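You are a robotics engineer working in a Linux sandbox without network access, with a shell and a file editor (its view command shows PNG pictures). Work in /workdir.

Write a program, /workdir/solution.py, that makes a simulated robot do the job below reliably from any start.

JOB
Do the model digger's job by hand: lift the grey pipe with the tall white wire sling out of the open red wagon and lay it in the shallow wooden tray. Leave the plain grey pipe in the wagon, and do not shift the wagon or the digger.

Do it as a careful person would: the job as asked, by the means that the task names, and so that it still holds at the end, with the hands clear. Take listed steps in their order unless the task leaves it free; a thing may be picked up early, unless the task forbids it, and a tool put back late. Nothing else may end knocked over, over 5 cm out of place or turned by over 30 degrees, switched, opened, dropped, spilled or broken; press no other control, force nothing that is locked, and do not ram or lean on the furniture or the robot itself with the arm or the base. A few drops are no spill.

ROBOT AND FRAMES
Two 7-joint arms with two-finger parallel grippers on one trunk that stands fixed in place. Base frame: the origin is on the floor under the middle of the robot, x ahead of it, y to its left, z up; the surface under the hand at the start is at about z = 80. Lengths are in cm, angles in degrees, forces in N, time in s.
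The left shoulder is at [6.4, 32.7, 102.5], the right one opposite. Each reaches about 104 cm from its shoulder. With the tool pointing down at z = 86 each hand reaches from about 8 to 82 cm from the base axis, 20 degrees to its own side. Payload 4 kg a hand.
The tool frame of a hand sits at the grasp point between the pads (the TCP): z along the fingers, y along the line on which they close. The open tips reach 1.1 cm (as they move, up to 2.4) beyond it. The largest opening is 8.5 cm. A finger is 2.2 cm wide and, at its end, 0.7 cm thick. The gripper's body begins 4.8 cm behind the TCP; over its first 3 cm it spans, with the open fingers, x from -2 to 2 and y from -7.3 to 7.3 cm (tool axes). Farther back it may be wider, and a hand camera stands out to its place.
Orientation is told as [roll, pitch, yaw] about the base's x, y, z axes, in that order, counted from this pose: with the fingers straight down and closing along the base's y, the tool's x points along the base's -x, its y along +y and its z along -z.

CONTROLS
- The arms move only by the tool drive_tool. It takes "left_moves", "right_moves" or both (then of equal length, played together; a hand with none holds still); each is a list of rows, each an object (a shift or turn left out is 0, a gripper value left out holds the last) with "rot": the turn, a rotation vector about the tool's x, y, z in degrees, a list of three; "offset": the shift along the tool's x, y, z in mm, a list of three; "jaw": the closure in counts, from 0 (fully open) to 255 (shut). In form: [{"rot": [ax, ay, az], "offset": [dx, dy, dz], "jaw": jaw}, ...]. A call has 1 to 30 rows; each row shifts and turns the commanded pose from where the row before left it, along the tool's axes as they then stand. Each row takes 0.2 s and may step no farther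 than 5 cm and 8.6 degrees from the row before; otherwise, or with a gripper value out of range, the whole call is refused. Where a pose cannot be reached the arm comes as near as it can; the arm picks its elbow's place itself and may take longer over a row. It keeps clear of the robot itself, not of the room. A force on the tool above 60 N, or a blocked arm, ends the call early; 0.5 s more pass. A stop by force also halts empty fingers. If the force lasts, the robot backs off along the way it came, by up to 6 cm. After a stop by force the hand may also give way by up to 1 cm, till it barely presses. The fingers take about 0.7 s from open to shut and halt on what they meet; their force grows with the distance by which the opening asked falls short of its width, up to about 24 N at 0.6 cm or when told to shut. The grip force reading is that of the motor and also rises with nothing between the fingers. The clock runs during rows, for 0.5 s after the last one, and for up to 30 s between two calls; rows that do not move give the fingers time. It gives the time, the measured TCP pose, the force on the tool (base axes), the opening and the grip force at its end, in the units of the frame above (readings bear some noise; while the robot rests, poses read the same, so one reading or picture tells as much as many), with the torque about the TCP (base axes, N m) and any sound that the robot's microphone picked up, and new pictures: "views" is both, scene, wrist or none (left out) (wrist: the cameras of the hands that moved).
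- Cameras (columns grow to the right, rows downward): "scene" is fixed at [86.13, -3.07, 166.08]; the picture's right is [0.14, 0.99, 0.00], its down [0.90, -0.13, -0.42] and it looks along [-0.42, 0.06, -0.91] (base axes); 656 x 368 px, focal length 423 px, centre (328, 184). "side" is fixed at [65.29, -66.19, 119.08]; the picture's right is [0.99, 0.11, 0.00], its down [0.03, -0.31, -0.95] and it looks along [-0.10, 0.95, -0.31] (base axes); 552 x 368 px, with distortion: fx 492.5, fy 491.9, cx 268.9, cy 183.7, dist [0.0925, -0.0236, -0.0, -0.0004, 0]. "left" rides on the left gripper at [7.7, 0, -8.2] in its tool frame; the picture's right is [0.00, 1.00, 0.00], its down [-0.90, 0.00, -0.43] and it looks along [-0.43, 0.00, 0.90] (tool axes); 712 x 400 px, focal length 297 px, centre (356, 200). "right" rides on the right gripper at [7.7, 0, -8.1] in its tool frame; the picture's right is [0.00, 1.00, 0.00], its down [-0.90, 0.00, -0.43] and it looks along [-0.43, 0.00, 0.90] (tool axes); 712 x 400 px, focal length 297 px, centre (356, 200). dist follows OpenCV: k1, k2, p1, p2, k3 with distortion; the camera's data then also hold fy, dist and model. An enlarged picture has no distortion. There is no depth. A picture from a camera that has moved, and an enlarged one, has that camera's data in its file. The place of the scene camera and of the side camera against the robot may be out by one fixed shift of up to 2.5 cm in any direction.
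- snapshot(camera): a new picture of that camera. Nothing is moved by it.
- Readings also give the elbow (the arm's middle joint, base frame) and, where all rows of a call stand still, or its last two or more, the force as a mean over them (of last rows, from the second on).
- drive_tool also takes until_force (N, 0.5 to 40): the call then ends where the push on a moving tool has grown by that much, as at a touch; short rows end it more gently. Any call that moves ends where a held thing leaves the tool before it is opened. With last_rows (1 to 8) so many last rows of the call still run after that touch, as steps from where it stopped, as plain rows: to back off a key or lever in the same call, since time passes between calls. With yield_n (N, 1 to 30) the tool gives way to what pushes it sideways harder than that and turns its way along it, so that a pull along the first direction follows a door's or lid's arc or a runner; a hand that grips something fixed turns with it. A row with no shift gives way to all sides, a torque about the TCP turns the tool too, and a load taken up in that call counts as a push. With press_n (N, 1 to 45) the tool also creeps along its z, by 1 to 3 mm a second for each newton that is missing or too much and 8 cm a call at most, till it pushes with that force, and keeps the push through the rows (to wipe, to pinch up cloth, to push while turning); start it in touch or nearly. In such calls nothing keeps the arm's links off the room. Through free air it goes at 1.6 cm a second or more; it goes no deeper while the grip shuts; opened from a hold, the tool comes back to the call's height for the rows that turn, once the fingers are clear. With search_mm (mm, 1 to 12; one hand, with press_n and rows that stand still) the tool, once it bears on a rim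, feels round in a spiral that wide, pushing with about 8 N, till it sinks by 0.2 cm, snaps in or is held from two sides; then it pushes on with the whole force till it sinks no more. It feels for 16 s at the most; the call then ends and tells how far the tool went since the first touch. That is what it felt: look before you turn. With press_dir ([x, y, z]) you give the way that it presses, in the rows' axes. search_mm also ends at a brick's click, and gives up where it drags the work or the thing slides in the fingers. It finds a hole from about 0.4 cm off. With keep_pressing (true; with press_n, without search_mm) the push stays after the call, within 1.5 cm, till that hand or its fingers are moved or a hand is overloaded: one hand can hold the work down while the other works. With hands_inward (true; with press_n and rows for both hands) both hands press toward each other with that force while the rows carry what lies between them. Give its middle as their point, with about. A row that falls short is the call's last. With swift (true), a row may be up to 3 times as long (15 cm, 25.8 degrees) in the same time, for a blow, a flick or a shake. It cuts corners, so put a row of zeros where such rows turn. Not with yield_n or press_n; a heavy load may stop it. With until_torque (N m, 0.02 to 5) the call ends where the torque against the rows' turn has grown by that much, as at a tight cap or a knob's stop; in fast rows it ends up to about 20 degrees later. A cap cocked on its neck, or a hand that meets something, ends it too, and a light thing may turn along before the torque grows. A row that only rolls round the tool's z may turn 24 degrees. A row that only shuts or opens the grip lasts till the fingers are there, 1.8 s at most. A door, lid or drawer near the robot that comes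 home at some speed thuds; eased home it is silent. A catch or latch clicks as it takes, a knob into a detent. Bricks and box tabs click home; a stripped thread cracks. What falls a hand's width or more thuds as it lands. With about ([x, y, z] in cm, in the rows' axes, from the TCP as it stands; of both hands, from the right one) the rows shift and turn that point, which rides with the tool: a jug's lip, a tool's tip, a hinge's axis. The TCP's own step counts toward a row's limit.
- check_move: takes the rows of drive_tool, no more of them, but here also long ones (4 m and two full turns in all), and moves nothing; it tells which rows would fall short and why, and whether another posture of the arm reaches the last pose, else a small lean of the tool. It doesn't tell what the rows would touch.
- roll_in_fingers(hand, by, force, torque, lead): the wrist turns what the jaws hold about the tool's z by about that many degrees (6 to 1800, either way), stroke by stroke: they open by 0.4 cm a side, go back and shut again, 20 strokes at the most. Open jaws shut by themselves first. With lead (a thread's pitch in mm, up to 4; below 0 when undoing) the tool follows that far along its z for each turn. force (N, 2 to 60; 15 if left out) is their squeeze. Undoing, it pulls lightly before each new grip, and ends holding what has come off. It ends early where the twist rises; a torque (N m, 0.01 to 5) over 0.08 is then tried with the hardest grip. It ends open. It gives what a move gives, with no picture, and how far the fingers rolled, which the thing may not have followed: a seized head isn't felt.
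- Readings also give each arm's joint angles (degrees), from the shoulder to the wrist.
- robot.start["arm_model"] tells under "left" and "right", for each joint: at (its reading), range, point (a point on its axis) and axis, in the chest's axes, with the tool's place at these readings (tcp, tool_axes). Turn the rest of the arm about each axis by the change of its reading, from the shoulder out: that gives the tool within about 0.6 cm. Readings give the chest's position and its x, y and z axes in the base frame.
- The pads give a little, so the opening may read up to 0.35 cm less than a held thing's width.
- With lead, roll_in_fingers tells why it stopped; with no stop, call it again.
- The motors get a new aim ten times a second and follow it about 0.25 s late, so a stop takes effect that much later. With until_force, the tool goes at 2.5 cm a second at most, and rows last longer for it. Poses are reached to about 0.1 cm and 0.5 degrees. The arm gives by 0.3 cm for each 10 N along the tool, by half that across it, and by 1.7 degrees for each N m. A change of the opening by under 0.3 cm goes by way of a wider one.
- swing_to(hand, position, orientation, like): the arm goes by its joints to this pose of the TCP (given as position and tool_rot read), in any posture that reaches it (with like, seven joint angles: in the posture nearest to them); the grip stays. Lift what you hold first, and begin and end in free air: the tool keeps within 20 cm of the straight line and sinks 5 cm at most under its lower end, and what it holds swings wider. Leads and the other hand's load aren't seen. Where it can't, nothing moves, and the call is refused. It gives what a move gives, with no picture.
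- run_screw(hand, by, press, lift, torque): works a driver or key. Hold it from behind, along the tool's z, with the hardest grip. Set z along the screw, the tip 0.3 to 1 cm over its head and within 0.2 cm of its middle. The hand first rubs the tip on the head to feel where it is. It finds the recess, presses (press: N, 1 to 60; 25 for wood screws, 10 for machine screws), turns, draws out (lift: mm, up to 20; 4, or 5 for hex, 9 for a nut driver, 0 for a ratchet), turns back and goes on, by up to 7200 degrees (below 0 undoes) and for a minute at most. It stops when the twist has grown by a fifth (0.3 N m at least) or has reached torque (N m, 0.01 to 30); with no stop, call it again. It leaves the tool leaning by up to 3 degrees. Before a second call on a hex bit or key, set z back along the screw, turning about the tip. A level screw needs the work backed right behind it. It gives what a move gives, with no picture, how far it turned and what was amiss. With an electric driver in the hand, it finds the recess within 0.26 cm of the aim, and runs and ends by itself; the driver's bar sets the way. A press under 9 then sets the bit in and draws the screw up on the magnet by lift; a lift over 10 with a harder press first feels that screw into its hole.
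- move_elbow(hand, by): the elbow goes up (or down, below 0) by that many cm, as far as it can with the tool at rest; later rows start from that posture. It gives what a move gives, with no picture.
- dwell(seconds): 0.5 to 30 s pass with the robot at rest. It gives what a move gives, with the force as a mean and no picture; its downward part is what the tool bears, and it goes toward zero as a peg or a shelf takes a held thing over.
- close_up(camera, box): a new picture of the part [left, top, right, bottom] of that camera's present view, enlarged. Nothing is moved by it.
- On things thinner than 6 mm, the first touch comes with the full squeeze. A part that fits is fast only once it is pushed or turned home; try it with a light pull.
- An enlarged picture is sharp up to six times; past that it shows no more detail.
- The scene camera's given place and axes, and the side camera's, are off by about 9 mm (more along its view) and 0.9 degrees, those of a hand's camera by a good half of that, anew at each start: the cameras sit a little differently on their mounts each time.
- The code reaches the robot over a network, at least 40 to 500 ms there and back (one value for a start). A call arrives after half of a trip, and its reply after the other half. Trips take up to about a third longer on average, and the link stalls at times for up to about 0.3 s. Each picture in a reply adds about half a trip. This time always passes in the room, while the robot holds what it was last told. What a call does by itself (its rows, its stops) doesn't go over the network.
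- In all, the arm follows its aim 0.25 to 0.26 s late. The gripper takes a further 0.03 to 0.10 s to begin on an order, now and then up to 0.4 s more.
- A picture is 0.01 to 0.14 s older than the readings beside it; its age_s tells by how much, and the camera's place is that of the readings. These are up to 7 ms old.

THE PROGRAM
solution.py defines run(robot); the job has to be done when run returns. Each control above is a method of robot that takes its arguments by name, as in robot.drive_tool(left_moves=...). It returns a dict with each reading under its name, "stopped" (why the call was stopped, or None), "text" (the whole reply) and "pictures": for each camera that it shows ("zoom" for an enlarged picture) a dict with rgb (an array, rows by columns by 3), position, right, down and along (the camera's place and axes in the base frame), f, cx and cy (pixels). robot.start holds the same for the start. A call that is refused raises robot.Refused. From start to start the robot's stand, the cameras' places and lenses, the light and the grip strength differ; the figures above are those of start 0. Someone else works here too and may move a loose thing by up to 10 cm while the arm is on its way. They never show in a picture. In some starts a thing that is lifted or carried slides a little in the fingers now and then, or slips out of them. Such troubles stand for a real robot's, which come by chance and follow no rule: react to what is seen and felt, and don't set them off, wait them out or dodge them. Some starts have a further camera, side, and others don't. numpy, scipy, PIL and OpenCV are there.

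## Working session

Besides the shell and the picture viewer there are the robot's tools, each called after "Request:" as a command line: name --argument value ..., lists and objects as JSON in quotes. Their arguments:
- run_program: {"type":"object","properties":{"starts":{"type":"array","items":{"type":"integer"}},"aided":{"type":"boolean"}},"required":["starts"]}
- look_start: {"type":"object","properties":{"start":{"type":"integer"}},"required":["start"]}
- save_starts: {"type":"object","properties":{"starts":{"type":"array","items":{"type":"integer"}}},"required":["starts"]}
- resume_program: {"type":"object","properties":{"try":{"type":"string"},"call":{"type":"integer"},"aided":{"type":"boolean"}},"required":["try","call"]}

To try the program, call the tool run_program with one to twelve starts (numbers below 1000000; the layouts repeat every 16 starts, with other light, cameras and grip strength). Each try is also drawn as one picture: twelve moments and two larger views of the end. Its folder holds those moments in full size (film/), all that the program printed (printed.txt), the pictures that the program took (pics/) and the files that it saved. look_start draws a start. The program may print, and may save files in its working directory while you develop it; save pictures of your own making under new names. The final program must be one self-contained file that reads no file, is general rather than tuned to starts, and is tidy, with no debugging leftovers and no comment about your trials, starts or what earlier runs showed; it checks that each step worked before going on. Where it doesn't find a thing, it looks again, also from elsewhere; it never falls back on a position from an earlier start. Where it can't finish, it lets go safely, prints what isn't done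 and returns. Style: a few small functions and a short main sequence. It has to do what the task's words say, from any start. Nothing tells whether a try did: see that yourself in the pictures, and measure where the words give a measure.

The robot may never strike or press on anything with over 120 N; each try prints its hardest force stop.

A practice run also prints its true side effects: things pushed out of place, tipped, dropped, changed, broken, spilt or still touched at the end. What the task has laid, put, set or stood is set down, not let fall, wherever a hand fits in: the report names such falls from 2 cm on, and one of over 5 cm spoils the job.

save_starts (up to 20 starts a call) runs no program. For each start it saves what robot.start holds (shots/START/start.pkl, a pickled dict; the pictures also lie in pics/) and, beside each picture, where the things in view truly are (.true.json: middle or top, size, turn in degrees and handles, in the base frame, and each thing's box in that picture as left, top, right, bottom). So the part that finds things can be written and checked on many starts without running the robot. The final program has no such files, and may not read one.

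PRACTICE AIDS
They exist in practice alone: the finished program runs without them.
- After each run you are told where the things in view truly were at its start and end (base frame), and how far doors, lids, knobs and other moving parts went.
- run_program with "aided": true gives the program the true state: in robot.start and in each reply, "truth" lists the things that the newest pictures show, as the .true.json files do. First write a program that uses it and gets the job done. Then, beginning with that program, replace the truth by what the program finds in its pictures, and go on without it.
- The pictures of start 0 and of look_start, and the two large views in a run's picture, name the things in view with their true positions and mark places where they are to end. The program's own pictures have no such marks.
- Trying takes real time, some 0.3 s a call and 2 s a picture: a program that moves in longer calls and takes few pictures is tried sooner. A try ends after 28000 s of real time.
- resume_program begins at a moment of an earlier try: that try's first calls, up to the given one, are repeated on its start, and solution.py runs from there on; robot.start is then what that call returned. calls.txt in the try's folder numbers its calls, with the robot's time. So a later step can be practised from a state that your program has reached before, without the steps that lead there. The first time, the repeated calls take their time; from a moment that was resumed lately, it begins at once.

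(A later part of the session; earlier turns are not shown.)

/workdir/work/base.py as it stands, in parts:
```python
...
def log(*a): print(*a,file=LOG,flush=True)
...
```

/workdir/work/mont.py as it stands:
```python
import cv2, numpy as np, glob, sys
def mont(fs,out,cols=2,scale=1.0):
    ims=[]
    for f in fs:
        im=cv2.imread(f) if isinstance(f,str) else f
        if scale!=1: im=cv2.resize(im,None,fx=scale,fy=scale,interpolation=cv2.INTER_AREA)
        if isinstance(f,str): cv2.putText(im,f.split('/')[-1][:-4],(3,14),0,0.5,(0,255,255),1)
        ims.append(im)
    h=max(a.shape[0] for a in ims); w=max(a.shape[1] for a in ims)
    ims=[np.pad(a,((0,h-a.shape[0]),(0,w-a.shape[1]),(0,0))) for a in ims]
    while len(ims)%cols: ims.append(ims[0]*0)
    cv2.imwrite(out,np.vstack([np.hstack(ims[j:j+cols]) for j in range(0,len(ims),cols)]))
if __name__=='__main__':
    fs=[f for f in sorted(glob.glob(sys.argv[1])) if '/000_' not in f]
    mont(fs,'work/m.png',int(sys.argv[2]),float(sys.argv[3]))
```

Request:
run_program --starts '[12]' --aided true

```text
start 12: the program ran to its end; ended at 56 s after 41 calls; force stops 0; side effects: none; picture: runs/012_start12/film.png
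truly, at the start (base frame, cm): pipe with the wire sling middle [83.9, 2.7, 89.2], turned -90.0 degrees; pipe tray top [66.0, 0.0, 80.3], turned -90.0 degrees; pipe tray middle [66.0, 0.0, 81.0], turned -90.0 degrees
truly, at the end (base frame, cm): pipe with the wire sling middle [64.6, 0.1, 84.4], turned -91.0 degrees; pipe tray top [66.0, 0.0, 80.3], turned -90.0 degrees; pipe tray middle [66.0, 0.0, 81.0], turned -90.0 degrees; bucket link middle [87.0, 4.0, 101.2], turned to 0.0 degrees (shut 0.0, open 80.0); lifting hook middle [85.8, 4.3, 98.3], turned to -0.0 degrees (shut 0.0, open 70.0); bucket rocker middle [88.2, 3.7, 101.9], turned to -0.0 degrees (shut 0.0, open 80.0); digger coupler middle [87.7, 3.9, 99.6], turned to -0.0 degrees (shut 0.0, open 22.0); grey pipe middle [81.5, 2.9, 86.3], turned -90.0 degrees; brown digger bucket middle [88.1, 3.7, 96.9], turned -117.0 degrees; servo push rod middle [90.0, 1.8, 104.2], turned to 0.0 degrees (shut 0.0, open 80.0); digger stick middle [92.1, 2.7, 105.3], turned to -0.0 degrees (shut 0.0, open 28.0); servo horn middle [92.1, 1.4, 106.1], turned to -0.0 degrees (shut 0.0, open 80.0); tied bundle of pipes middle [82.7, 33.3, 87.2], turned -90.0 degrees; red wagon middle [84.4, 2.5, 84.0], turned -90.0 degrees; yellow wagon coupling loop middle [84.4, 18.1, 83.3], turned to -0.0 degrees (shut 0.0, open 50.0); stick push rod middle [95.6, 2.0, 107.3], turned to 0.0 degrees (shut 0.0, open 80.0)
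truly, parts that move: yellow wagon second wheelset turns from 0 (shut) to 360 (open) degrees: -0 at the start, -0 to -0 on the way, -0 at the end; lifting hook turns from 0 (shut) to 70 (open) degrees: -0 at the start, -0 to -0 on the way, -0 at the end; bucket link turns from 0 (shut) to 80 (open) degrees: 0 at the start, 0 to 0 on the way, 0 at the end; yellow wagon first wheelset turns from 0 (shut) to 360 (open) degrees: -0 at the start, -0 to -0 on the way, -0 at the end; yellow wagon third wheelset turns from 0 (shut) to 360 (open) degrees: -0 at the start, -0 to -0 on the way, -0 at the end; yellow wagon coupling loop turns from 0 (shut) to 50 (open) degrees: -0 at the start, -0 to -0 on the way, -0 at the end; bucket rocker turns from 0 (shut) to 80 (open) degrees: -0 at the start, -0 to -0 on the way, -0 at the end; digger coupler turns from 0 (shut) to 22 (open) degrees: -0 at the start, -0 to -0 on the way, -0 at the end
```

```bash
cd /workdir && cut -c1-150 runs/012_start12/log.txt | head -24; cat > work/data.py <<'EOF'
import pickle,glob,cv2,numpy as np
def load(run):
    D=pickle.load(open(run+'/data.pkl','rb')); return {(t,c):dict(pic=p,truth=tr,pose=po) for t,c,p,tr,po in D}
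def bgr(p): return np.ascontiguousarray(np.asarray(p['rgb'])[...,::-1])
EOF
python - <<'EOF'
import sys; sys.path.insert(0,'work')
from mont import mont; from data import *
D=load('runs/012_start12')
ks=[('v0','right'),('v1','right'),('v2','right'),('v3','right'),('l1','left'),('l2','left'),('lifted','left'),('near','left')]
mont([bgr(D[k]['pic']) for k in ks],'work/m.png',2,1.0)
print({k:(type(v).__name__) for k,v in D[ks[0]]['pic'].items()})
EOF
```

```text
go 2.9 [ 58.9   30.03 112.44] err [0.11 0.02 0.07]  open 8.54 0.0
    l1 [([42.6, 22.9, -18.8], -90.0, 0)] [array([66. ,  0. , 80.3])]
go 6.9 [ 58.55  -1.01 107.34] err [ 0.15 -0.   -0.03]  open 8.51 0.2
[-0.7, 21.5, -38.0, 95.1, 15.2, 26.2, 56.4]
    v0 [([25.2, 3.7, -18.1], -90.0, 0)] [array([66. ,  0. , 80.3])]
go 9.8 [ 62.97  -9.08 100.4 ] err [ 0.07 -0.    0.21]  open 8.51 0.0
[-35.1, 49.3, -63.2, 119.3, 11.2, -24.1, 60.1]
    v1 [([20.9, 11.8, -11.4], -90.0, 0)] [array([66. ,  0. , 80.3])]
go 13.6 [ 65.54   7.88 100.58] err [-0.06 -0.03  0.01]  open 8.51 0.0
[77.8, 49.0, 59.8, 79.2, -19.6, 30.7, 58.6]
    v2 [([18.4, -5.1, -11.4], -90.0, 0)] [array([66. ,  0. , 80.3])]
go 16.4 [70.34  2.49 93.91] err [-0.01 -0.19 -0.08]  open 8.51 0.0
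[66.0, 57.2, 39.1, 105.4, -30.3, -41.1, 37.5]
    v3 [([13.6, 0.4, -4.6], -90.0, 0)] [array([66. ,  0. , 80.3])]
go 19.1 [ 67.58  21.65 113.48] err [-0.25 -0.06  0.03]  open 8.54 0.1
[-33.4, 55.0, -63.4, 48.8, -6.9, 81.1, 87.3]
    l2 [([13.6, 0.4, -4.6], -90.0, 0)] [array([66. ,  0. , 80.3])]
go 21.3 [77.9   2.68 92.57] err [0.03 0.09 0.06]  open 1.99 0.0
    pre [([6.0, -0.1, -3.4], -90.0, 0)] [array([66. ,  0. , 80.3])]
go 24.2 [82.9   2.68 92.57] err [ 0.02  0.   -0.04]  open 1.99 0.0
go 25.2 [82.9   2.68 92.57] err [ 0.02  0.   -0.03]  open 1.99 0.2
    at [([1.0, 0.0, -3.3], -90.0, 0)] [array([66. ,  0. , 80.3])]
shut 0.39 0.1
go 29.2 [83.1   2.68 93.07] err [-0.1   0.06  0.02]  open 0.39 0.2
{'position': 'ndarray', 'right': 'ndarray', 'down': 'ndarray', 'along': 'ndarray', 'f': 'float', 'cx': 'float', 'cy': 'float', 'age_s': 'float', 'rgb': 'ndarray'}
```

View /workdir/work/m.png

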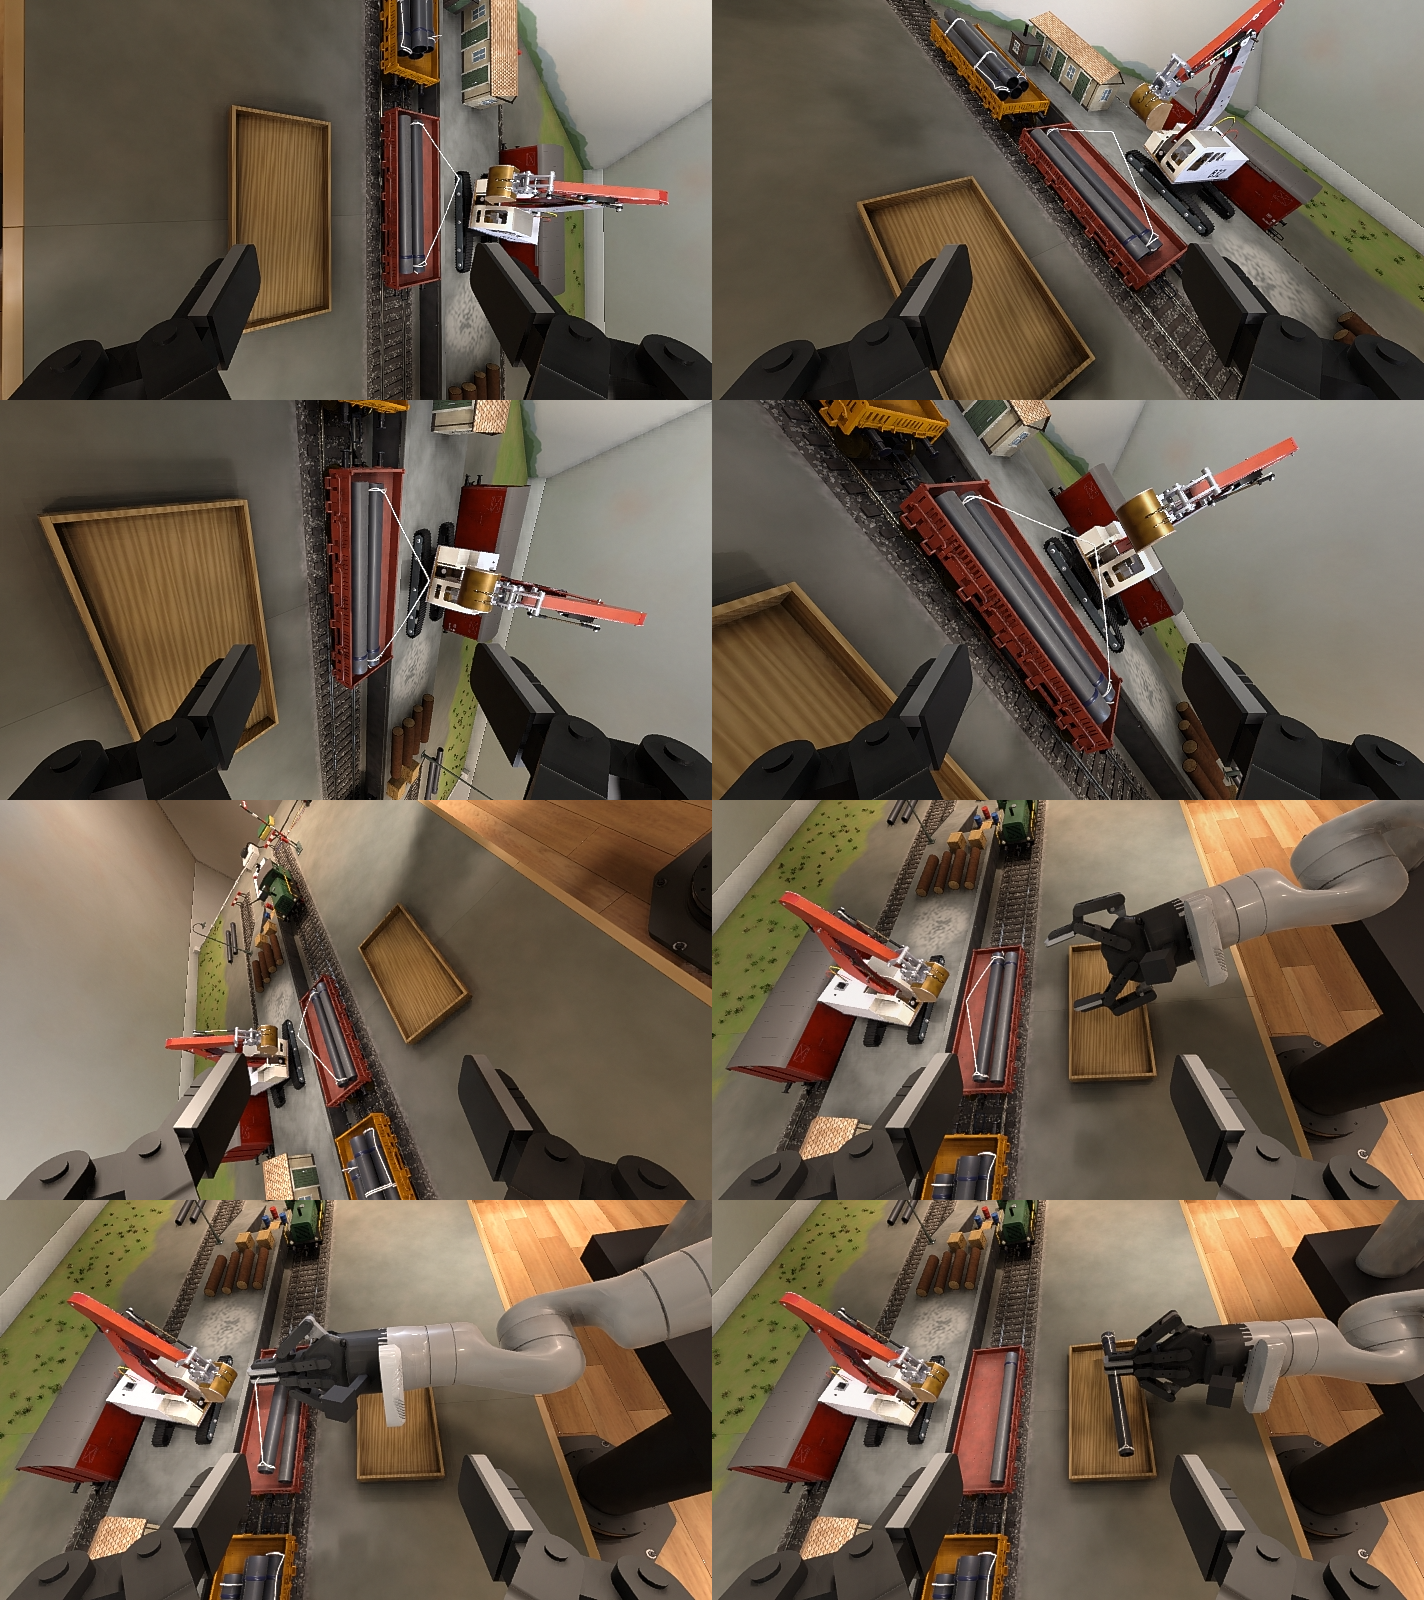

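Request:
run_program --starts '[13,15,7,3,20]' --aided true

```text
start 13: the program ran to its end; ended at 41 s after 41 calls; force stops 0; side effects: none; picture: runs/013_start13/film.png
truly, at the start (base frame, cm): pipe with the wire sling middle [78.9, 2.7, 89.2], turned -90.0 degrees; pipe tray top [61.0, 0.0, 80.3], turned -90.0 degrees; pipe tray middle [61.0, 0.0, 81.0], turned -90.0 degrees; bucket link middle [82.0, 4.0, 101.2], turned to 0.0 degrees (shut 0.0, open 80.0); grey pipe middle [76.5, 2.9, 86.3], turned -90.0 degrees; bucket rocker middle [83.2, 3.7, 101.9], turned to -0.0 degrees (shut 0.0, open 80.0); digger coupler middle [82.7, 3.9, 99.6], turned to -0.0 degrees (shut 0.0, open 22.0); red wagon coupling loop middle [79.4, -12.2, 83.3], turned to -0.0 degrees (shut 0.0, open 50.0); brown digger bucket middle [83.1, 3.7, 96.9], turned -117.0 degrees; servo push rod middle [85.1, 1.8, 104.3], turned to 0.0 degrees (shut 0.0, open 80.0)
truly, at the end (base frame, cm): pipe with the wire sling middle [60.3, 0.0, 84.4], turned -102.0 degrees; pipe tray top [61.0, 0.0, 80.3], turned -90.0 degrees; pipe tray middle [61.0, 0.0, 81.0], turned -90.0 degrees; bucket link middle [82.0, 4.0, 101.2], turned to 0.0 degrees (shut 0.0, open 80.0); lifting hook middle [80.8, 4.3, 98.3], turned to -0.0 degrees (shut 0.0, open 70.0); bucket rocker middle [83.2, 3.7, 101.9], turned to -0.0 degrees (shut 0.0, open 80.0); digger coupler middle [82.7, 3.9, 99.6], turned to -0.0 degrees (shut 0.0, open 22.0); grey pipe middle [76.5, 2.9, 86.3], turned -90.0 degrees; brown digger bucket middle [83.1, 3.7, 96.9], turned -117.0 degrees; servo push rod middle [85.0, 1.8, 104.2], turned to 0.0 degrees (shut 0.0, open 80.0); digger stick middle [87.1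, 2.7, 105.3], turned to -0.0 degrees (shut 0.0, open 28.0); servo horn middle [87.1, 1.4, 106.1], turned to -0.0 degrees (shut 0.0, open 80.0); tied bundle of pipes middle [77.7, 33.3, 87.2], turned -90.0 degrees; red wagon middle [79.4, 2.5, 84.0], turned -90.0 degrees; stick push rod middle [90.6, 2.0, 107.3], turned to 0.0 degrees (shut 0.0, open 80.0); yellow wagon coupling loop middle [79.4, 18.1, 83.3], turned to -0.0 degrees (shut 0.0, open 50.0)
truly, parts that move: bucket link turns from 0 (shut) to 80 (open) degrees: 0 at the start, 0 to 0 on the way, 0 at the end; bucket rocker turns from 0 (shut) to 80 (open) degrees: -0 at the start, -0 to -0 on the way, -0 at the end; digger coupler turns from 0 (shut) to 22 (open) degrees: -0 at the start, -0 to -0 on the way, -0 at the end; red wagon coupling loop turns from 0 (shut) to 50 (open) degrees: -0 at the start, -0 to -0 on the way, -0 at the end; servo push rod turns from 0 (shut) to 80 (open) degrees: 0 at the start, 0 to 0 on the way, 0 at the end; yellow wagon second wheelset turns from 0 (shut) to 360 (open) degrees: -0 at the start, -0 to -0 on the way, -0 at the end; yellow wagon first wheelset turns from 0 (shut) to 360 (open) degrees: -0 at the start, -0 to -0 on the way, -0 at the end; yellow wagon third wheelset turns from 0 (shut) to 360 (open) degrees: -0 at the start, -0 to -0 on the way, -0 at the end

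start 15: the program ran to its end; ended at 45 s after 41 calls; force stops 0; side effects: none; picture: runs/013_start15/film.png
truly, at the start (base frame, cm): pipe with the wire sling middle [78.9, 2.7, 89.2], turned -90.0 degrees; pipe tray top [61.0, 0.0, 80.3], turned -90.0 degrees; pipe tray middle [61.0, 0.0, 81.0], turned -90.0 degrees; tied bundle of pipes middle [77.7, 33.3, 87.2], turned -90.0 degrees; lifting hook middle [80.8, 4.3, 98.3], turned to -0.0 degrees (shut 0.0, open 70.0); bucket link middle [82.0, 4.0, 101.2], turned to 0.0 degrees (shut 0.0, open 80.0); yellow wagon coupling loop middle [79.4, 18.1, 83.3], turned to -0.0 degrees (shut 0.0, open 50.0); yellow wagon first wheelset middle [79.4, 21.2, 82.3], turned to -0.0 degrees (shut 0.0, open 360.0); digger coupler middle [82.7, 3.9, 99.6], turned to -0.0 degrees (shut 0.0, open 22.0); grey pipe middle [76.5, 2.9, 86.3], turned -90.0 degrees; brown digger bucket middle [83.1, 3.7, 96.9], turned -117.0 degrees; yellow wagon second wheelset middle [79.4, 26.5, 82.3], turned to -0.0 degrees (shut 0.0, open 360.0); bucket rocker middle [83.2, 3.7, 101.9], turned to -0.0 degrees (shut 0.0, open 80.0); yellow wagon middle [79.4, 32.8, 84.0], turned -90.0 degrees; red wagon fourth wheelset middle [79.4, 13.8, 82.3], turned to 0.0 degrees (shut 0.0, open 360.0); pipe with the small wire loop middle [81.3, 34.5, 87.1], turned -90.0 degrees
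truly, at the end (base frame, cm): pipe with the wire sling middle [60.1, 0.1, 84.4], turned -97.0 degrees; pipe tray top [61.0, 0.0, 80.3], turned -90.0 degrees; pipe tray middle [61.0, 0.0, 81.0], turned -90.0 degrees; bucket link middle [82.0, 4.0, 101.2], turned to 0.0 degrees (shut 0.0, open 80.0); lifting hook middle [80.8, 4.3, 98.3], turned to -0.0 degrees (shut 0.0, open 70.0); bucket rocker middle [83.2, 3.7, 101.9], turned to -0.0 degrees (shut 0.0, open 80.0); digger coupler middle [82.7, 3.9, 99.6], turned to -0.0 degrees (shut 0.0, open 22.0); grey pipe middle [76.5, 2.9, 86.3], turned -90.0 degrees; brown digger bucket middle [83.1, 3.7, 96.9], turned -117.0 degrees; servo push rod middle [85.0, 1.8, 104.2], turned to 0.0 degrees (shut 0.0, open 80.0); digger stick middle [87.1, 2.7, 105.3], turned to -0.0 degrees (shut 0.0, open 28.0); servo horn middle [87.1, 1.4, 106.1], turned to -0.0 degrees (shut 0.0, open 80.0); tied bundle of pipes middle [77.7, 33.3, 87.2], turned -90.0 degrees; red wagon middle [79.4, 2.5, 84.0], turned -90.0 degrees; yellow wagon coupling loop middle [79.4, 18.1, 83.3], turned to -0.0 degrees (shut 0.0, open 50.0); stick push rod middle [90.6, 2.0, 107.3], turned to 0.0 degrees (shut 0.0, open 80.0)
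truly, parts that move: lifting hook turns from 0 (shut) to 70 (open) degrees: -0 at the start, -0 to -0 on the way, -0 at the end; bucket link turns from 0 (shut) to 80 (open) degrees: 0 at the start, 0 to 0 on the way, 0 at the end; yellow wagon coupling loop turns from 0 (shut) to 50 (open) degrees: -0 at the start, -0 to -0 on the way, -0 at the end; yellow wagon first wheelset turns from 0 (shut) to 360 (open) degrees: -0 at the start, -0 to -0 on the way, -0 at the end; digger coupler turns from 0 (shut) to 22 (open) degrees: -0 at the start, -0 to -0 on the way, -0 at the end; yellow wagon second wheelset turns from 0 (shut) to 360 (open) degrees: -0 at the start, -0 to -0 on the way, -0 at the end; bucket rocker turns from 0 (shut) to 80 (open) degrees: -0 at the start, -0 to -0 on the way, -0 at the end; red wagon fourth wheelset turns from 0 (shut) to 360 (open) degrees: 0 at the start, 0 to 0 on the way, 0 at the end

start 7: the program ran to its end; ended at 59 s after 41 calls; force stops 0; side effects: none; picture: runs/013_start7/film.png
truly, at the start (base frame, cm): pipe with the wire sling middle [83.9, 2.7, 89.2], turned -90.0 degrees; pipe tray top [66.0, 0.0, 80.3], turned -90.0 degrees; pipe tray middle [66.0, 0.0, 81.0], turned -90.0 degrees; tied bundle of pipes middle [82.7, 33.3, 87.2], turned -90.0 degrees; yellow wagon middle [84.4, 32.8, 84.0], turned -90.0 degrees; yellow wagon coupling loop middle [84.4, 18.1, 83.3], turned to -0.0 degrees (shut 0.0, open 50.0); yellow wagon second wheelset middle [84.4, 26.5, 82.3], turned to -0.0 degrees (shut 0.0, open 360.0); yellow wagon first wheelset middle [84.4, 21.2, 82.3], turned to -0.0 degrees (shut 0.0, open 360.0); lifting hook middle [85.8, 4.3, 98.3], turned to -0.0 degrees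 (shut 0.0, open 70.0); pipe with the small wire loop middle [86.3, 34.5, 87.1], turned -90.0 degrees; grey pipe middle [81.5, 2.9, 86.3], turned -90.0 degrees; red wagon fourth wheelset middle [84.4, 13.8, 82.3], turned to 0.0 degrees (shut 0.0, open 360.0); red wagon coupling loop middle [84.4, -12.2, 83.3], turned to -0.0 degrees (shut 0.0, open 50.0); bucket link middle [87.0, 4.0, 101.2], turned to 0.0 degrees (shut 0.0, open 80.0); brown digger bucket middle [88.1, 3.7, 96.9], turned -117.0 degrees; digger coupler middle [87.7, 3.9, 99.6], turned to -0.0 degrees (shut 0.0, open 22.0)
truly, at the end (base frame, cm): pipe with the wire sling middle [64.6, -0.5, 84.4], turned -95.0 degrees; pipe tray top [66.0, 0.0, 80.3], turned -90.0 degrees; pipe tray middle [66.0, 0.0, 81.0], turned -90.0 degrees; bucket link middle [87.0, 4.0, 101.2], turned to 0.0 degrees (shut 0.0, open 80.0); lifting hook middle [85.8, 4.3, 98.3], turned to -0.0 degrees (shut 0.0, open 70.0); bucket rocker middle [88.2, 3.7, 101.9], turned to -0.0 degrees (shut 0.0, open 80.0); digger coupler middle [87.7, 3.9, 99.6], turned to -0.0 degrees (shut 0.0, open 22.0); grey pipe middle [81.5, 2.9, 86.3], turned -90.0 degrees; brown digger bucket middle [88.1, 3.7, 96.9], turned -117.0 degrees; servo push rod middle [90.0, 1.8, 104.2], turned to 0.0 degrees (shut 0.0, open 80.0); digger stick middle [92.1, 2.7, 105.3], turned to -0.0 degrees (shut 0.0, open 28.0); servo horn middle [92.1, 1.4, 106.1], turned to -0.0 degrees (shut 0.0, open 80.0); tied bundle of pipes middle [82.7, 33.3, 87.2], turned -90.0 degrees; red wagon middle [84.4, 2.5, 84.0], turned -90.0 degrees; stick push rod middle [95.6, 2.0, 107.3], turned to 0.0 degrees (shut 0.0, open 80.0); yellow wagon coupling loop middle [84.4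, 18.1, 83.3], turned to -0.0 degrees (shut 0.0, open 50.0)
truly, parts that move: yellow wagon coupling loop turns from 0 (shut) to 50 (open) degrees: -0 at the start, -0 to -0 on the way, -0 at the end; yellow wagon second wheelset turns from 0 (shut) to 360 (open) degrees: -0 at the start, -0 to -0 on the way, -0 at the end; yellow wagon first wheelset turns from 0 (shut) to 360 (open) degrees: -0 at the start, -0 to -0 on the way, -0 at the end; lifting hook turns from 0 (shut) to 70 (open) degrees: -0 at the start, -0 to -0 on the way, -0 at the end; red wagon fourth wheelset turns from 0 (shut) to 360 (open) degrees: 0 at the start, 0 to 0 on the way, 0 at the end; red wagon coupling loop turns from 0 (shut) to 50 (open) degrees: -0 at the start, -0 to -0 on the way, -0 at the end; bucket link turns from 0 (shut) to 80 (open) degrees: 0 at the start, 0 to 0 on the way, 0 at the end; digger coupler turns from 0 (shut) to 22 (open) degrees: -0 at the start, -0 to -0 on the way, -0 at the end

start 3: the program ran to its end; ended at 46 s after 41 calls; force stops 0; side effects: none; picture: runs/013_start3/film.png
truly, at the start (base frame, cm): pipe with the wire sling middle [78.9, 7.7, 89.2], turned -90.0 degrees; pipe tray top [61.0, 5.0, 80.3], turned -90.0 degrees; pipe tray middle [61.0, 5.0, 81.0], turned -90.0 degrees; lifting hook middle [80.8, 9.3, 98.3], turned to -0.0 degrees (shut 0.0, open 70.0); bucket link middle [82.0, 9.0, 101.2], turned to 0.0 degrees (shut 0.0, open 80.0); bucket rocker middle [83.2, 8.7, 101.9], turned to -0.0 degrees (shut 0.0, open 80.0); digger coupler middle [82.7, 8.9, 99.6], turned to -0.0 degrees (shut 0.0, open 22.0); servo push rod middle [85.1, 6.8, 104.3], turned to 0.0 degrees (shut 0.0, open 80.0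); grey pipe middle [76.5, 7.9, 86.3], turned -90.0 degrees; brown digger bucket middle [83.1, 8.7, 96.9], turned -117.0 degrees; red wagon coupling loop middle [79.4, -7.2, 83.3], turned to -0.0 degrees (shut 0.0, open 50.0)
truly, at the end (base frame, cm): pipe with the wire sling middle [60.0, 5.1, 84.4], turned -94.0 degrees; pipe tray top [61.0, 5.0, 80.3], turned -90.0 degrees; pipe tray middle [61.0, 5.0, 81.0], turned -90.0 degrees; bucket link middle [82.0, 9.0, 101.2], turned to 0.0 degrees (shut 0.0, open 80.0); lifting hook middle [80.8, 9.3, 98.3], turned to -0.0 degrees (shut 0.0, open 70.0); bucket rocker middle [83.2, 8.7, 101.9], turned to -0.0 degrees (shut 0.0, open 80.0); digger coupler middle [82.7, 8.9, 99.6], turned to -0.0 degrees (shut 0.0, open 22.0); grey pipe middle [76.5, 7.9, 86.3], turned -90.0 degrees; brown digger bucket middle [83.1, 8.7, 96.9], turned -117.0 degrees; servo push rod middle [85.1, 6.8, 104.2], turned to 0.0 degrees (shut 0.0, open 80.0); digger stick middle [87.1, 7.7, 105.3], turned to -0.0 degrees (shut 0.0, open 28.0); servo horn middle [87.1, 6.4, 106.1], turned to -0.0 degrees (shut 0.0, open 80.0); tied bundle of pipes middle [77.7, 38.3, 87.2], turned -90.0 degrees; red wagon middle [79.4, 7.5, 84.0], turned -90.0 degrees; stick push rod middle [90.6, 7.0, 107.3], turned to 0.0 degrees (shut 0.0, open 80.0); yellow wagon coupling loop middle [79.4, 23.1, 83.3], turned to -0.0 degrees (shut 0.0, open 50.0)
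truly, parts that move: lifting hook turns from 0 (shut) to 70 (open) degrees: -0 at the start, -0 to -0 on the way, -0 at the end; bucket link turns from 0 (shut) to 80 (open) degrees: 0 at the start, 0 to 0 on the way, 0 at the end; bucket rocker turns from 0 (shut) to 80 (open) degrees: -0 at the start, -0 to -0 on the way, -0 at the end; digger coupler turns from 0 (shut) to 22 (open) degrees: -0 at the start, -0 to -0 on the way, -0 at the end; servo push rod turns from 0 (shut) to 80 (open) degrees: 0 at the start, 0 to 0 on the way, 0 at the end; red wagon coupling loop turns from 0 (shut) to 50 (open) degrees: -0 at the start, -0 to -0 on the way, -0 at the end; yellow wagon second wheelset turns from 0 (shut) to 360 (open) degrees: -0 at the start, -0 to -0 on the way, -0 at the end; yellow wagon first wheelset turns from 0 (shut) to 360 (open) degrees: -0 at the start, -0 to -0 on the way, -0 at the end

start 20: the program ran to its end; ended at 42 s after 41 calls; force stops 0; side effects: none; picture: runs/013_start20/film.png
truly, at the start (base frame, cm): pipe with the wire sling middle [83.9, 2.7, 89.2], turned -90.0 degrees; pipe tray top [66.0, 0.0, 80.3], turned -90.0 degrees; pipe tray middle [66.0, 0.0, 81.0], turned -90.0 degrees
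truly, at the end (base frame, cm): pipe with the wire sling middle [64.5, 0.1, 84.4], turned -94.0 degrees; pipe tray top [66.0, 0.0, 80.3], turned -90.0 degrees; pipe tray middle [66.0, 0.0, 81.0], turned -90.0 degrees; bucket link middle [87.0, 4.0, 101.2], turned to 0.0 degrees (shut 0.0, open 80.0); lifting hook middle [85.8, 4.3, 98.3], turned to -0.0 degrees (shut 0.0, open 70.0); bucket rocker middle [88.2, 3.7, 101.9], turned to -0.0 degrees (shut 0.0, open 80.0); digger coupler middle [87.7, 3.9, 99.6], turned to -0.0 degrees (shut 0.0, open 22.0); grey pipe middle [81.5, 2.9, 86.3], turned -90.0 degrees; brown digger bucket middle [88.1, 3.7, 96.9], turned -117.0 degrees; servo push rod middle [90.0, 1.8, 104.2], turned to 0.0 degrees (shut 0.0, open 80.0); digger stick middle [92.1, 2.7, 105.3], turned to -0.0 degrees (shut 0.0, open 28.0); servo horn middle [92.1, 1.4, 106.1], turned to -0.0 degrees (shut 0.0, open 80.0); tied bundle of pipes middle [82.7, 33.3, 87.2], turned -90.0 degrees; red wagon middle [84.4, 2.5, 84.0], turned -90.0 degrees; yellow wagon coupling loop middle [84.4, 18.1, 83.3], turned to -0.0 degrees (shut 0.0, open 50.0); stick push rod middle [95.6, 2.0, 107.3], turned to 0.0 degrees (shut 0.0, open 80.0)
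truly, parts that move: yellow wagon second wheelset turns from 0 (shut) to 360 (open) degrees: -0 at the start, -0 to -0 on the way, -0 at the end; bucket link turns from 0 (shut) to 80 (open) degrees: 0 at the start, 0 to 0 on the way, 0 at the end; yellow wagon first wheelset turns from 0 (shut) to 360 (open) degrees: -0 at the start, -0 to -0 on the way, -0 at the end; yellow wagon third wheelset turns from 0 (shut) to 360 (open) degrees: -0 at the start, -0 to -0 on the way, -0 at the end; yellow wagon coupling loop turns from 0 (shut) to 50 (open) degrees: -0 at the start, -0 to -0 on the way, -0 at the end; bucket rocker turns from 0 (shut) to 80 (open) degrees: -0 at the start, -0 to -0 on the way, -0 at the end; digger coupler turns from 0 (shut) to 22 (open) degrees: -0 at the start, -0 to -0 on the way, -0 at the end; yellow wagon fourth wheelset turns from 0 (shut) to 360 (open) degrees: -0 at the start, -0 to -0 on the way, -0 at the end
```

```bash
cd /workdir
for s in 13 15 3; do grep -E "^    (at|lifted|near|down|end)|^shut" runs/013_start$s/log.txt | cut -c1-60; echo; done
cat > work/vis.py <<'EOF'
import itertools
import cv2
import numpy as np
from scipy import ndimage
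from scipy.optimize import least_squares
from scipy.spatial.transform import Rotation as Rot

UP = np.array([0.0, 0.0, 1.0])

def unit(v):
    v = np.asarray(v, float)
    return v / np.maximum(np.linalg.norm(v, axis=-1, keepdims=True), 1e-9)

class View:
    def __init__(self, camera, picture):
        self.camera = camera
        self.rgb = np.ascontiguousarray(picture["rgb"], np.uint8)
        self.told_eye = np.array(picture["position"], float)
        self.told_axes = np.column_stack([picture[k] for k in ("right", "down", "along")])
        self.f, self.centre = picture["f"], np.array([picture["cx"], picture["cy"]]) - OFFS
        self.correct(np.zeros(6))

    def correct(self, mount):
        self.eye = self.told_eye + self.told_axes @ mount[:3]
        self.axes = self.told_axes @ Rot.from_rotvec(mount[3:], degrees=True).as_matrix()
        return self

    def project(self, points):
        local = (points - self.eye) @ self.axes
        return self.centre + self.f * local[..., :2] / np.maximum(local[..., 2:], 0.5)

    def rays(self, pixels):
        flat = (pixels - self.centre) / self.f
        return unit(np.concatenate([flat, np.ones_like(flat[..., :1])], -1) @ self.axes.T)
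OFFS=0.5

def matches(views):
    sift = cv2.SIFT_create(2500, contrastThreshold=0.02, enable_precise_upscale=True)
    found = [sift.detectAndCompute(cv2.cvtColor(v.rgb, cv2.COLOR_RGB2GRAY), None) for v in views]
    pairs = []
    for (a, (ka, da)), (b, (kb, db)) in itertools.combinations(zip(views, found), 2):
        good = [m for m, n in cv2.BFMatcher().knnMatch(da, db, k=2) if m.distance < 0.75 * n.distance]
        if len(good) < 8: continue
        pa = np.array([ka[m.queryIdx].pt for m in good]); pb = np.array([kb[m.trainIdx].pt for m in good])
        keep = (np.abs(ray_gap(a, b, pa, pb)) < 20) & (np.linalg.norm(pa - pb, axis=1) > 3)
        if keep.sum() >= 8: pairs.append((a, b, pa[keep], pb[keep]))
    return pairs

def ray_gap(a, b, pa, pb):
    ra, rb, base = a.rays(pa), b.rays(pb), unit(b.eye - a.eye)
    na, nb = np.cross(base, ra), np.cross(base, rb)
    return a.f * np.sum(na * rb, 1) / np.sqrt(np.sum(na * na + nb * nb, 1))

def calibrate(views):
    pairs = matches(views)
    def split(x): return {"left": x[:6], "right": x[6:]}
    def residuals(x):
        for v in views: v.correct(split(x)[v.camera])
        return np.concatenate([ray_gap(*p) for p in pairs] + [0.5 * x])
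    x = np.zeros(12)
    for scale in (4, 1.5, 0.5):
        x = least_squares(residuals, x, loss="cauchy", f_scale=scale).x
    r = residuals(x)
    return split(x), pairs, r
EOF
cat > work/t1.py <<'EOF'
import sys,time; sys.path.insert(0,'work')
from data import *; import vis; from vis import *
np.set_printoptions(precision=2,suppress=True,linewidth=200)
RUNS=['runs/012_start12']+['runs/013_start%d'%i for i in (13,15,7,3,20)]
for run in RUNS:
    D=load(run)
    ks=[('start','right'),('v0','right'),('v1','right'),('v2','right'),('v3','right'),('start','left'),('l1','left'),('l2','left')]
    for off in (0.5,0.0):
        vis.OFFS=off
        V=[View(k[1],D[k]['pic']) for k in ks]
        t=time.time(); m,pairs,r=calibrate(V)
        print(run,off,m['right'],m['left'],len(r),(abs(r)<1).sum(),'med %.3f'%np.median(abs(r)),'%.1fs'%(time.time()-t))
    print([(V.index(p[0]),V.index(p[1]),len(p[2]),round(float(np.median(abs(ray_gap(*p)))),2)) for p in pairs])
EOF
python work/t1.py
```

```text
    at [([1.1, 0.0, -3.4], -90.0, 0)] [array([61. ,  0. , 80
shut 0.36 0.3
    lifted [([1.1, 0.0, -3.3], -91.0, 2)] [array([61. ,  0. 
    near [([1.4, 0.0, -3.2], -93.0, 7)] [array([61. ,  0. , 
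    down [([1.8, -0.1, -3.3], -102.0, 0)] [array([61. ,  0. 
    end [([5.8, -0.1, -3.7], -102.0, 0)] [array([61. ,  0. ,

    at [([1.1, 0.0, -3.4], -90.0, 0)] [array([61. ,  0. , 80
shut 0.3 0.1
    lifted [([1.3, 0.0, -3.2], -92.0, 5)] [array([61. ,  0. 
    near [([0.7, -0.0, -3.1], -86.0, 6)] [array([61. ,  0. ,
    down [([1.6, -0.1, -3.3], -97.0, 0)] [array([61. ,  0. ,
    end [([5.5, 0.0, -3.6], -97.0, 0)] [array([61. ,  0. , 8

    at [([1.0, -0.0, -3.5], -90.0, 0)] [array([61. ,  5. , 8
shut 0.34 0.0
    lifted [([1.3, -0.1, -3.3], -93.0, 7)] [array([61. ,  5.
    near [([1.3, -0.1, -3.2], -92.0, 6)] [array([61. ,  5. ,
    down [([1.5, 0.0, -3.3], -94.0, 0)] [array([61. ,  5. , 
    end [([5.6, 0.1, -3.7], -94.0, 0)] [array([61. ,  5. , 8

runs/012_start12 0.5 [-0.51  0.43 -0.12  0.31  0.73  0.13] [ 0.33 -0.26 -0.34 -0.46 -0.54 -0.32] 329 225 med 0.290 0.8s
runs/012_start12 0.0 [-0.5   0.44 -0.15  0.22  0.8   0.16] [ 0.37 -0.28 -0.34 -0.55 -0.47 -0.3 ] 328 223 med 0.300 0.8s
[(0, 5, 24, 0.49), (1, 2, 40, 0.3), (1, 3, 24, 0.13), (1, 4, 16, 0.18), (1, 5, 9, 0.54), (1, 6, 12, 2.6), (2, 3, 24, 0.18), (2, 4, 15, 0.41), (3, 4, 55, 0.28), (3, 6, 31, 0.24), (3, 7, 19, 1.12), (4, 5, 10, 7.8), (4, 6, 8, 0.21), (5, 6, 9, 0.38), (6, 7, 20, 0.83)]
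runs/013_start13 0.5 [ 0.25 -0.16  0.22  0.16  0.15 -0.22] [ 0.39 -0.12  0.52  0.4   0.52 -0.29] 352 245 med 0.371 0.9s
runs/013_start13 0.0 [ 0.26 -0.13  0.2   0.1   0.21 -0.19] [ 0.32 -0.1   0.51  0.33  0.69 -0.29] 352 248 med 0.372 1.0s
[(0, 1, 12, 0.61), (0, 2, 10, 0.56), (0, 5, 14, 0.86), (1, 2, 31, 0.22), (1, 3, 24, 0.57), (1, 4, 21, 0.32), (1, 7, 9, 0.5), (2, 3, 28, 1.61), (2, 4, 16, 2.8), (2, 5, 8, 6.31), (3, 4, 48, 0.37), (3, 5, 13, 0.26), (3, 6, 23, 0.3), (3, 7, 17, 0.31), (4, 5, 8, 0.4), (5, 6, 18, 0.2), (6, 7, 40, 0.47)]
runs/013_start15 0.5 [ 0.07  0.26 -0.74  0.32  0.27 -0.74] [-0.2  -1.08 -1.45 -1.86  0.67 -0.53] 564 326 med 0.556 1.2s
runs/013_start15 0.0 [ 0.08  0.26 -0.76  0.24  0.34 -0.71] [-0.18 -1.08 -1.48 -1.95  0.76 -0.54] 572 330 med 0.565 1.4s
[(0, 1, 13, 0.11), (0, 2, 20, 0.33), (0, 3, 9, 0.28), (0, 5, 17, 3.23), (1, 2, 62, 0.14), (1, 3, 36, 0.18), (1, 4, 31, 0.22), (1, 5, 16, 6.82), (1, 6, 13, 1.64), (1, 7, 11, 4.49), (2, 3, 26, 0.2), (2, 4, 32, 0.41), (2, 5, 26, 7.2), (2, 6, 19, 2.68), (3, 4, 86, 0.21), (3, 5, 34, 2.77), (3, 6, 36, 2.68), (3, 7, 20, 3.16), (4, 5, 19, 3.15), (4, 6, 8, 4.52), (4, 7, 11, 13.23), (6, 7, 15, 0.83)]
runs/013_start7 0.5 [ 0.42 -0.07  0.87  0.11  0.44 -0.04] [ 0.16  0.41 -0.19 -0.19  0.07 -0.13] 561 394 med 0.282 1.4s
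runs/013_start7 0.0 [ 0.44 -0.04  0.85  0.05  0.49 -0.03] [ 0.18  0.42 -0.19 -0.26  0.14 -0.12] 562 394 med 0.284 1.3s
[(0, 1, 16, 0.36), (0, 2, 16, 0.25), (0, 5, 15, 3.26), (1, 2, 82, 0.18), (1, 3, 51, 0.25), (1, 4, 34, 0.58), (1, 5, 14, 0.23), (1, 6, 18, 0.25), (1, 7, 9, 0.33), (2, 3, 38, 0.74), (2, 4, 31, 0.76), (2, 5, 13, 5.23), (2, 6, 20, 9.47), (3, 4, 97, 0.24), (3, 5, 9, 0.23), (3, 6, 28, 0.27), (3, 7, 13, 1.13), (4, 5, 12, 2.58), (5, 6, 15, 0.15), (6, 7, 19, 0.28)]
runs/013_start3 0.5 [-0.22 -0.24 -0.68 -0.63 -0.07  0.22] [ 0.51 -0.34  0.9   0.38 -0.17 -0.31] 812 553 med 0.327 2.7s
runs/013_start3 0.0 [-0.17 -0.19 -0.69 -0.66 -0.04  0.26] [ 0.47 -0.38  0.91  0.26 -0.05 -0.33] 819 556 med 0.336 2.1s
[(0, 1, 43, 0.25), (0, 2, 73, 0.14), (0, 3, 9, 0.4), (0, 4, 13, 5.06), (0, 5, 41, 3.41), (0, 6, 11, 0.55), (1, 2, 81, 0.21), (1, 3, 40, 0.2), (1, 4, 46, 0.53), (1, 5, 32, 0.24), (1, 6, 20, 1.63), (1, 7, 16, 0.34), (2, 3, 27, 2.26), (2, 4, 25, 0.51), (2, 5, 23, 0.57), (2, 6, 14, 1.63), (2, 7, 20, 3.4), (3, 4, 93, 0.17), (3, 5, 32, 0.61), (3, 6, 46, 0.5), (3, 7, 29, 0.35), (4, 5, 22, 3.93), (4, 6, 14, 5.59), (5, 6, 14, 0.61), (6, 7, 23, 0.33)]
runs/013_start20 0.5 [ 0.19 -0.45  0.5   0.28 -0.08  0.32] [ 0.65  0.31 -0.84  0.38  0.02  0.34] 684 478 med 0.334 1.4s
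runs/013_start20 0.0 [ 0.22 -0.42  0.49  0.23 -0.02  0.34] [ 0.68  0.36 -0.84  0.34  0.08  0.35] 682 479 med 0.345 1.4s
[(0, 1, 18, 0.24), (0, 2, 25, 0.36), (0, 4, 8, 3.68), (0, 5, 33, 0.29), (1, 2, 77, 0.19), (1, 3, 53, 0.26), (1, 4, 35, 0.45), (1, 5, 13, 0.25), (1, 6, 13, 0.24), (1, 7, 16, 0.44), (2, 3, 38, 0.18), (2, 4, 33, 0.7), (2, 5, 14, 3.88), (2, 6, 14, 0.51), (2, 7, 10, 0.78), (3, 4, 125, 0.24), (3, 5, 14, 3.4), (3, 6, 35, 0.36), (3, 7, 16, 0.38), (4, 5, 14, 3.02), (4, 6, 10, 5.7), (5, 6, 17, 0.35), (6, 7, 39, 0.92)]
```

```bash
cd /workdir && cat > work/vis2.py <<'EOF'
from vis import *
from functools import cached_property
TABLE=80.0
LONG,SHORT=np.radians(26.8),np.radians(35.5)
LEGS=np.array([[-np.cos(LONG),0,-np.sin(LONG)],[np.cos(SHORT),0,-np.sin(SHORT)]])
REACH=(11.8,9.2)
def wire_points(n=16):
    t=np.linspace(0.04,1,n)[:,None]
    return np.vstack([t*REACH[0]*LEGS[0],t*REACH[1]*LEGS[1]]),np.repeat(LEGS,n,0)
def sample(image,pixels):
    return ndimage.map_coordinates(image,[pixels[...,1],pixels[...,0]],order=1,cval=0.0)
def white(v):
    if not hasattr(v,'_w'): v._w=np.log(cv2.GaussianBlur(v.rgb.min(2).astype(np.float32),(0,0),0.7)+20)
    return v._w
def thin(v):
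    if not hasattr(v,'_t'):
        t=cv2.morphologyEx(white(v),cv2.MORPH_TOPHAT,cv2.getStructuringElement(cv2.MORPH_ELLIPSE,(9,9)))
        v._t=cv2.dilate(np.clip(t/0.3,0,1),np.ones((3,3)))
    return v._t
def normals(v,points,dirs):
    px=v.project(points); d=unit(v.project(points+0.1*dirs)-px)
    return px,np.stack([-d[...,1],d[...,0]],-1)
def ridge(v,px,n,shifts,width=3.5):
    at=px[...,None,:]+shifts[:,None]*n[...,None,:]; s=(np.asarray(width)[...,None]*n)[...,None,:]
    w=white(v); a,b=sample(w,at+s),sample(w,at-s)
    return np.where(np.minimum(a,b)>2.9,sample(w,at)-np.maximum(a,b),0)
def segments(v):
    g=cv2.createLineSegmentDetector().detect(v.rgb.min(2))[0].reshape(-1,2,2).astype(float)
    g=g[np.linalg.norm(g[:,1]-g[:,0],axis=1)>14]
    d=unit(g[:,1]-g[:,0]); n=np.stack([-d[:,1],d[:,0]],-1)
    px=g[:,:1]+np.linspace(0.1,0.9,8)[:,None]*(g[:,1:]-g[:,:1]); sh=np.arange(-3,3.1,0.5)
    r=np.median(ridge(v,px,n[:,None],sh),axis=1)
    g=g+(sh[r.argmax(1)][:,None]*n)[:,None]
    return g[r.max(1)>0.1]
def support(views,points,dirs):
    out=[]
    for v in views:
        px,n=normals(v,points,dirs)
        out.append(np.clip(ridge(v,px,n,np.array([-1.2,0,1.2])).max(-1)/0.2,0,1))
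    return np.array(out)
def wire_lines(views,keep=250):
    segs=[v.rays(segments(v)) for v in views]; lines=[]
    for (a,ra),(b,rb) in itertools.combinations(zip(views,segs),2):
        nb=unit(np.cross(rb[:,0],rb[:,1]))
        with np.errstate(divide='ignore',invalid='ignore'):
            depth=(nb@(b.eye-a.eye))[:,None]/np.einsum('nkd,md->nmk',ra,nb)
        ends=(a.eye+np.clip(np.nan_to_num(depth),0,200)[...,None]*ra[:,None]).reshape(-1,2,3)
        ln=np.linalg.norm(ends[:,1]-ends[:,0],axis=1)
        lines.append(ends[(np.abs(ends[...,2]-TABLE-11)<11).all(1)&(ln>1.5)&(ln<14)])
    lines=np.concatenate(lines); d=unit(lines[:,1]-lines[:,0])
    pts=lines[:,:1]+np.linspace(0,1,8)[:,None]*(lines[:,1:]-lines[:,:1])
    sc=support(views,pts,d[:,None]).mean((0,2))
    best=np.argsort(-sc)[:keep]
    return lines[best].mean(1),d[best]
def frame_of(u,v):
    side=unit(np.cross(u,v)); mid=unit(u+v)
    return np.stack([mid,side,np.cross(mid,side)],-1)
def sling_guesses(views):
    c,d=wire_lines(views); i,j=np.nonzero(~np.eye(len(c),dtype=bool))
    cos=np.sum(d[i]*d[j],1); ok=np.abs(np.abs(cos)+LEGS[0]@LEGS[1])<0.12; i,j,cos=i[ok],j[ok],cos[ok]
    w=c[j]-c[i]; wi,wj=np.sum(w*d[i],1),np.sum(w*d[j],1)
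    s,t=(wi-cos*wj)/(1-cos**2),(cos*wi-wj)/(1-cos**2)
    p,q=c[i]+s[:,None]*d[i],c[j]+t[:,None]*d[j]
    ok=(np.linalg.norm(p-q,axis=1)<0.6)&(s*t*cos<0)&(np.abs(s)<REACH[0])&(np.abs(t)<REACH[1])
    u,v=(-np.sign(s)[:,None]*d[i])[ok],(-np.sign(t)[:,None]*d[j])[ok]
    return ((p+q)/2)[ok],frame_of(u,v)@frame_of(*LEGS).T
def score(views,apex,axes):
    P,D=wire_points()
    s=support(views,apex[...,None,:]+P@np.swapaxes(axes,-1,-2),D@np.swapaxes(axes,-1,-2))
    return s.reshape(*s.shape[:-1],2,-1).mean(-1)
def refine(views,apex,axes,reaches=(5,3,1.5,1.5)):
    P,D=wire_points(30)
    for reach in reaches:
        sh=np.arange(-reach,reach+.01,0.25); obs=[]
        for v in views:
            px,n=normals(v,apex+P@axes.T,D@axes.T); r=ridge(v,px,n,sh); k=r.argmax(1)
            obs.append((px+sh[k,None]*n,n,np.clip(r.max(1)/0.15-0.3,0,1)*(k>0)*(k<len(sh)-1)))
        def moved(x): return apex+x[:3],Rot.from_rotvec(x[3:]/6).as_matrix()@axes
        def res(x):
            a,R=moved(x)
            return np.concatenate([w*np.sum((v.project(a+P@R.T)-px)*n,1) for v,(px,n,w) in zip(views,obs)]+[x])
        sol=least_squares(res,np.zeros(6),loss='cauchy',f_scale=reach/3); apex,axes=moved(sol.x)
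    return apex,axes,np.sqrt(np.mean(sol.fun**2))
EOF
cat > work/t2.py <<'EOF'
import sys,time; sys.path.insert(0,'work')
from data import *; import vis; from vis2 import *
np.set_printoptions(precision=2,suppress=True,linewidth=200)
RUNS=['runs/012_start12']+['runs/013_start%d'%i for i in (13,15,7,3,20)]
for run in RUNS:
    D=load(run)
    ks=[('start','right'),('v0','right'),('v1','right'),('v2','right'),('v3','right'),('start','left'),('l1','left'),('l2','left')]
    V=[View(k[1],D[k]['pic']) for k in ks]
    m,pairs,r=calibrate(V); t=time.time()
    W=V[1:5]
    A,R=sling_guesses(W); s=score(W,A,R).mean((0,2)); b=s.argmax()
    tr=[x for x in D['v3','right']['truth'] if 'sling' in x['name']][0]
    a,Rr,rms=refine(W,A[b],R[b])
    far=np.linalg.norm(A-A[b],axis=1)>2
    print(run[-8:],len(A),'%.2f'%s[b],'other %.2f'%(s[far].max() if far.any() else 0),a-tr['centre'],Rot.from_matrix(Rr).as_euler('xyz',degrees=True),'%.2f'%rms,score(V[1:],a,Rr).mean(1),'%.1fs'%(time.time()-t))
EOF
python work/t2.py
```

```text
_start12 729 0.96 other 0.88 [0.15 1.86 4.02] [ 1.72  0.86 89.78] 0.42 [0.92 0.98 0.98 0.93 0.43 0.94 1.  ] 0.5s
_start13 229 0.97 other 0.84 [0.15 1.95 3.97] [ 1.39  0.96 89.13] 0.42 [0.93 0.97 0.99 0.94 0.85 0.94 1.  ] 0.6s
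_start15 1702 0.98 other 0.81 [0.04 1.98 4.02] [ 1.27  0.86 90.27] 0.45 [0.99 0.97 0.99 0.96 0.5  0.84 0.06] 0.5s
3_start7 1070 0.98 other 0.90 [0.17 1.98 4.02] [ 1.83  0.87 89.84] 0.45 [0.98 0.99 0.99 0.96 0.   0.96 1.  ] 0.4s
3_start3 1514 0.98 other 0.60 [0.12 1.96 4.03] [ 1.65  1.05 89.6 ] 0.44 [0.96 1.   1.   0.94 0.96 0.97 1.  ] 0.4s
_start20 1297 0.97 other 0.83 [0.24 1.88 4.02] [ 1.62  0.87 89.73] 0.45 [0.95 0.96 1.   0.96 0.   0.95 1.  ] 0.4s
```

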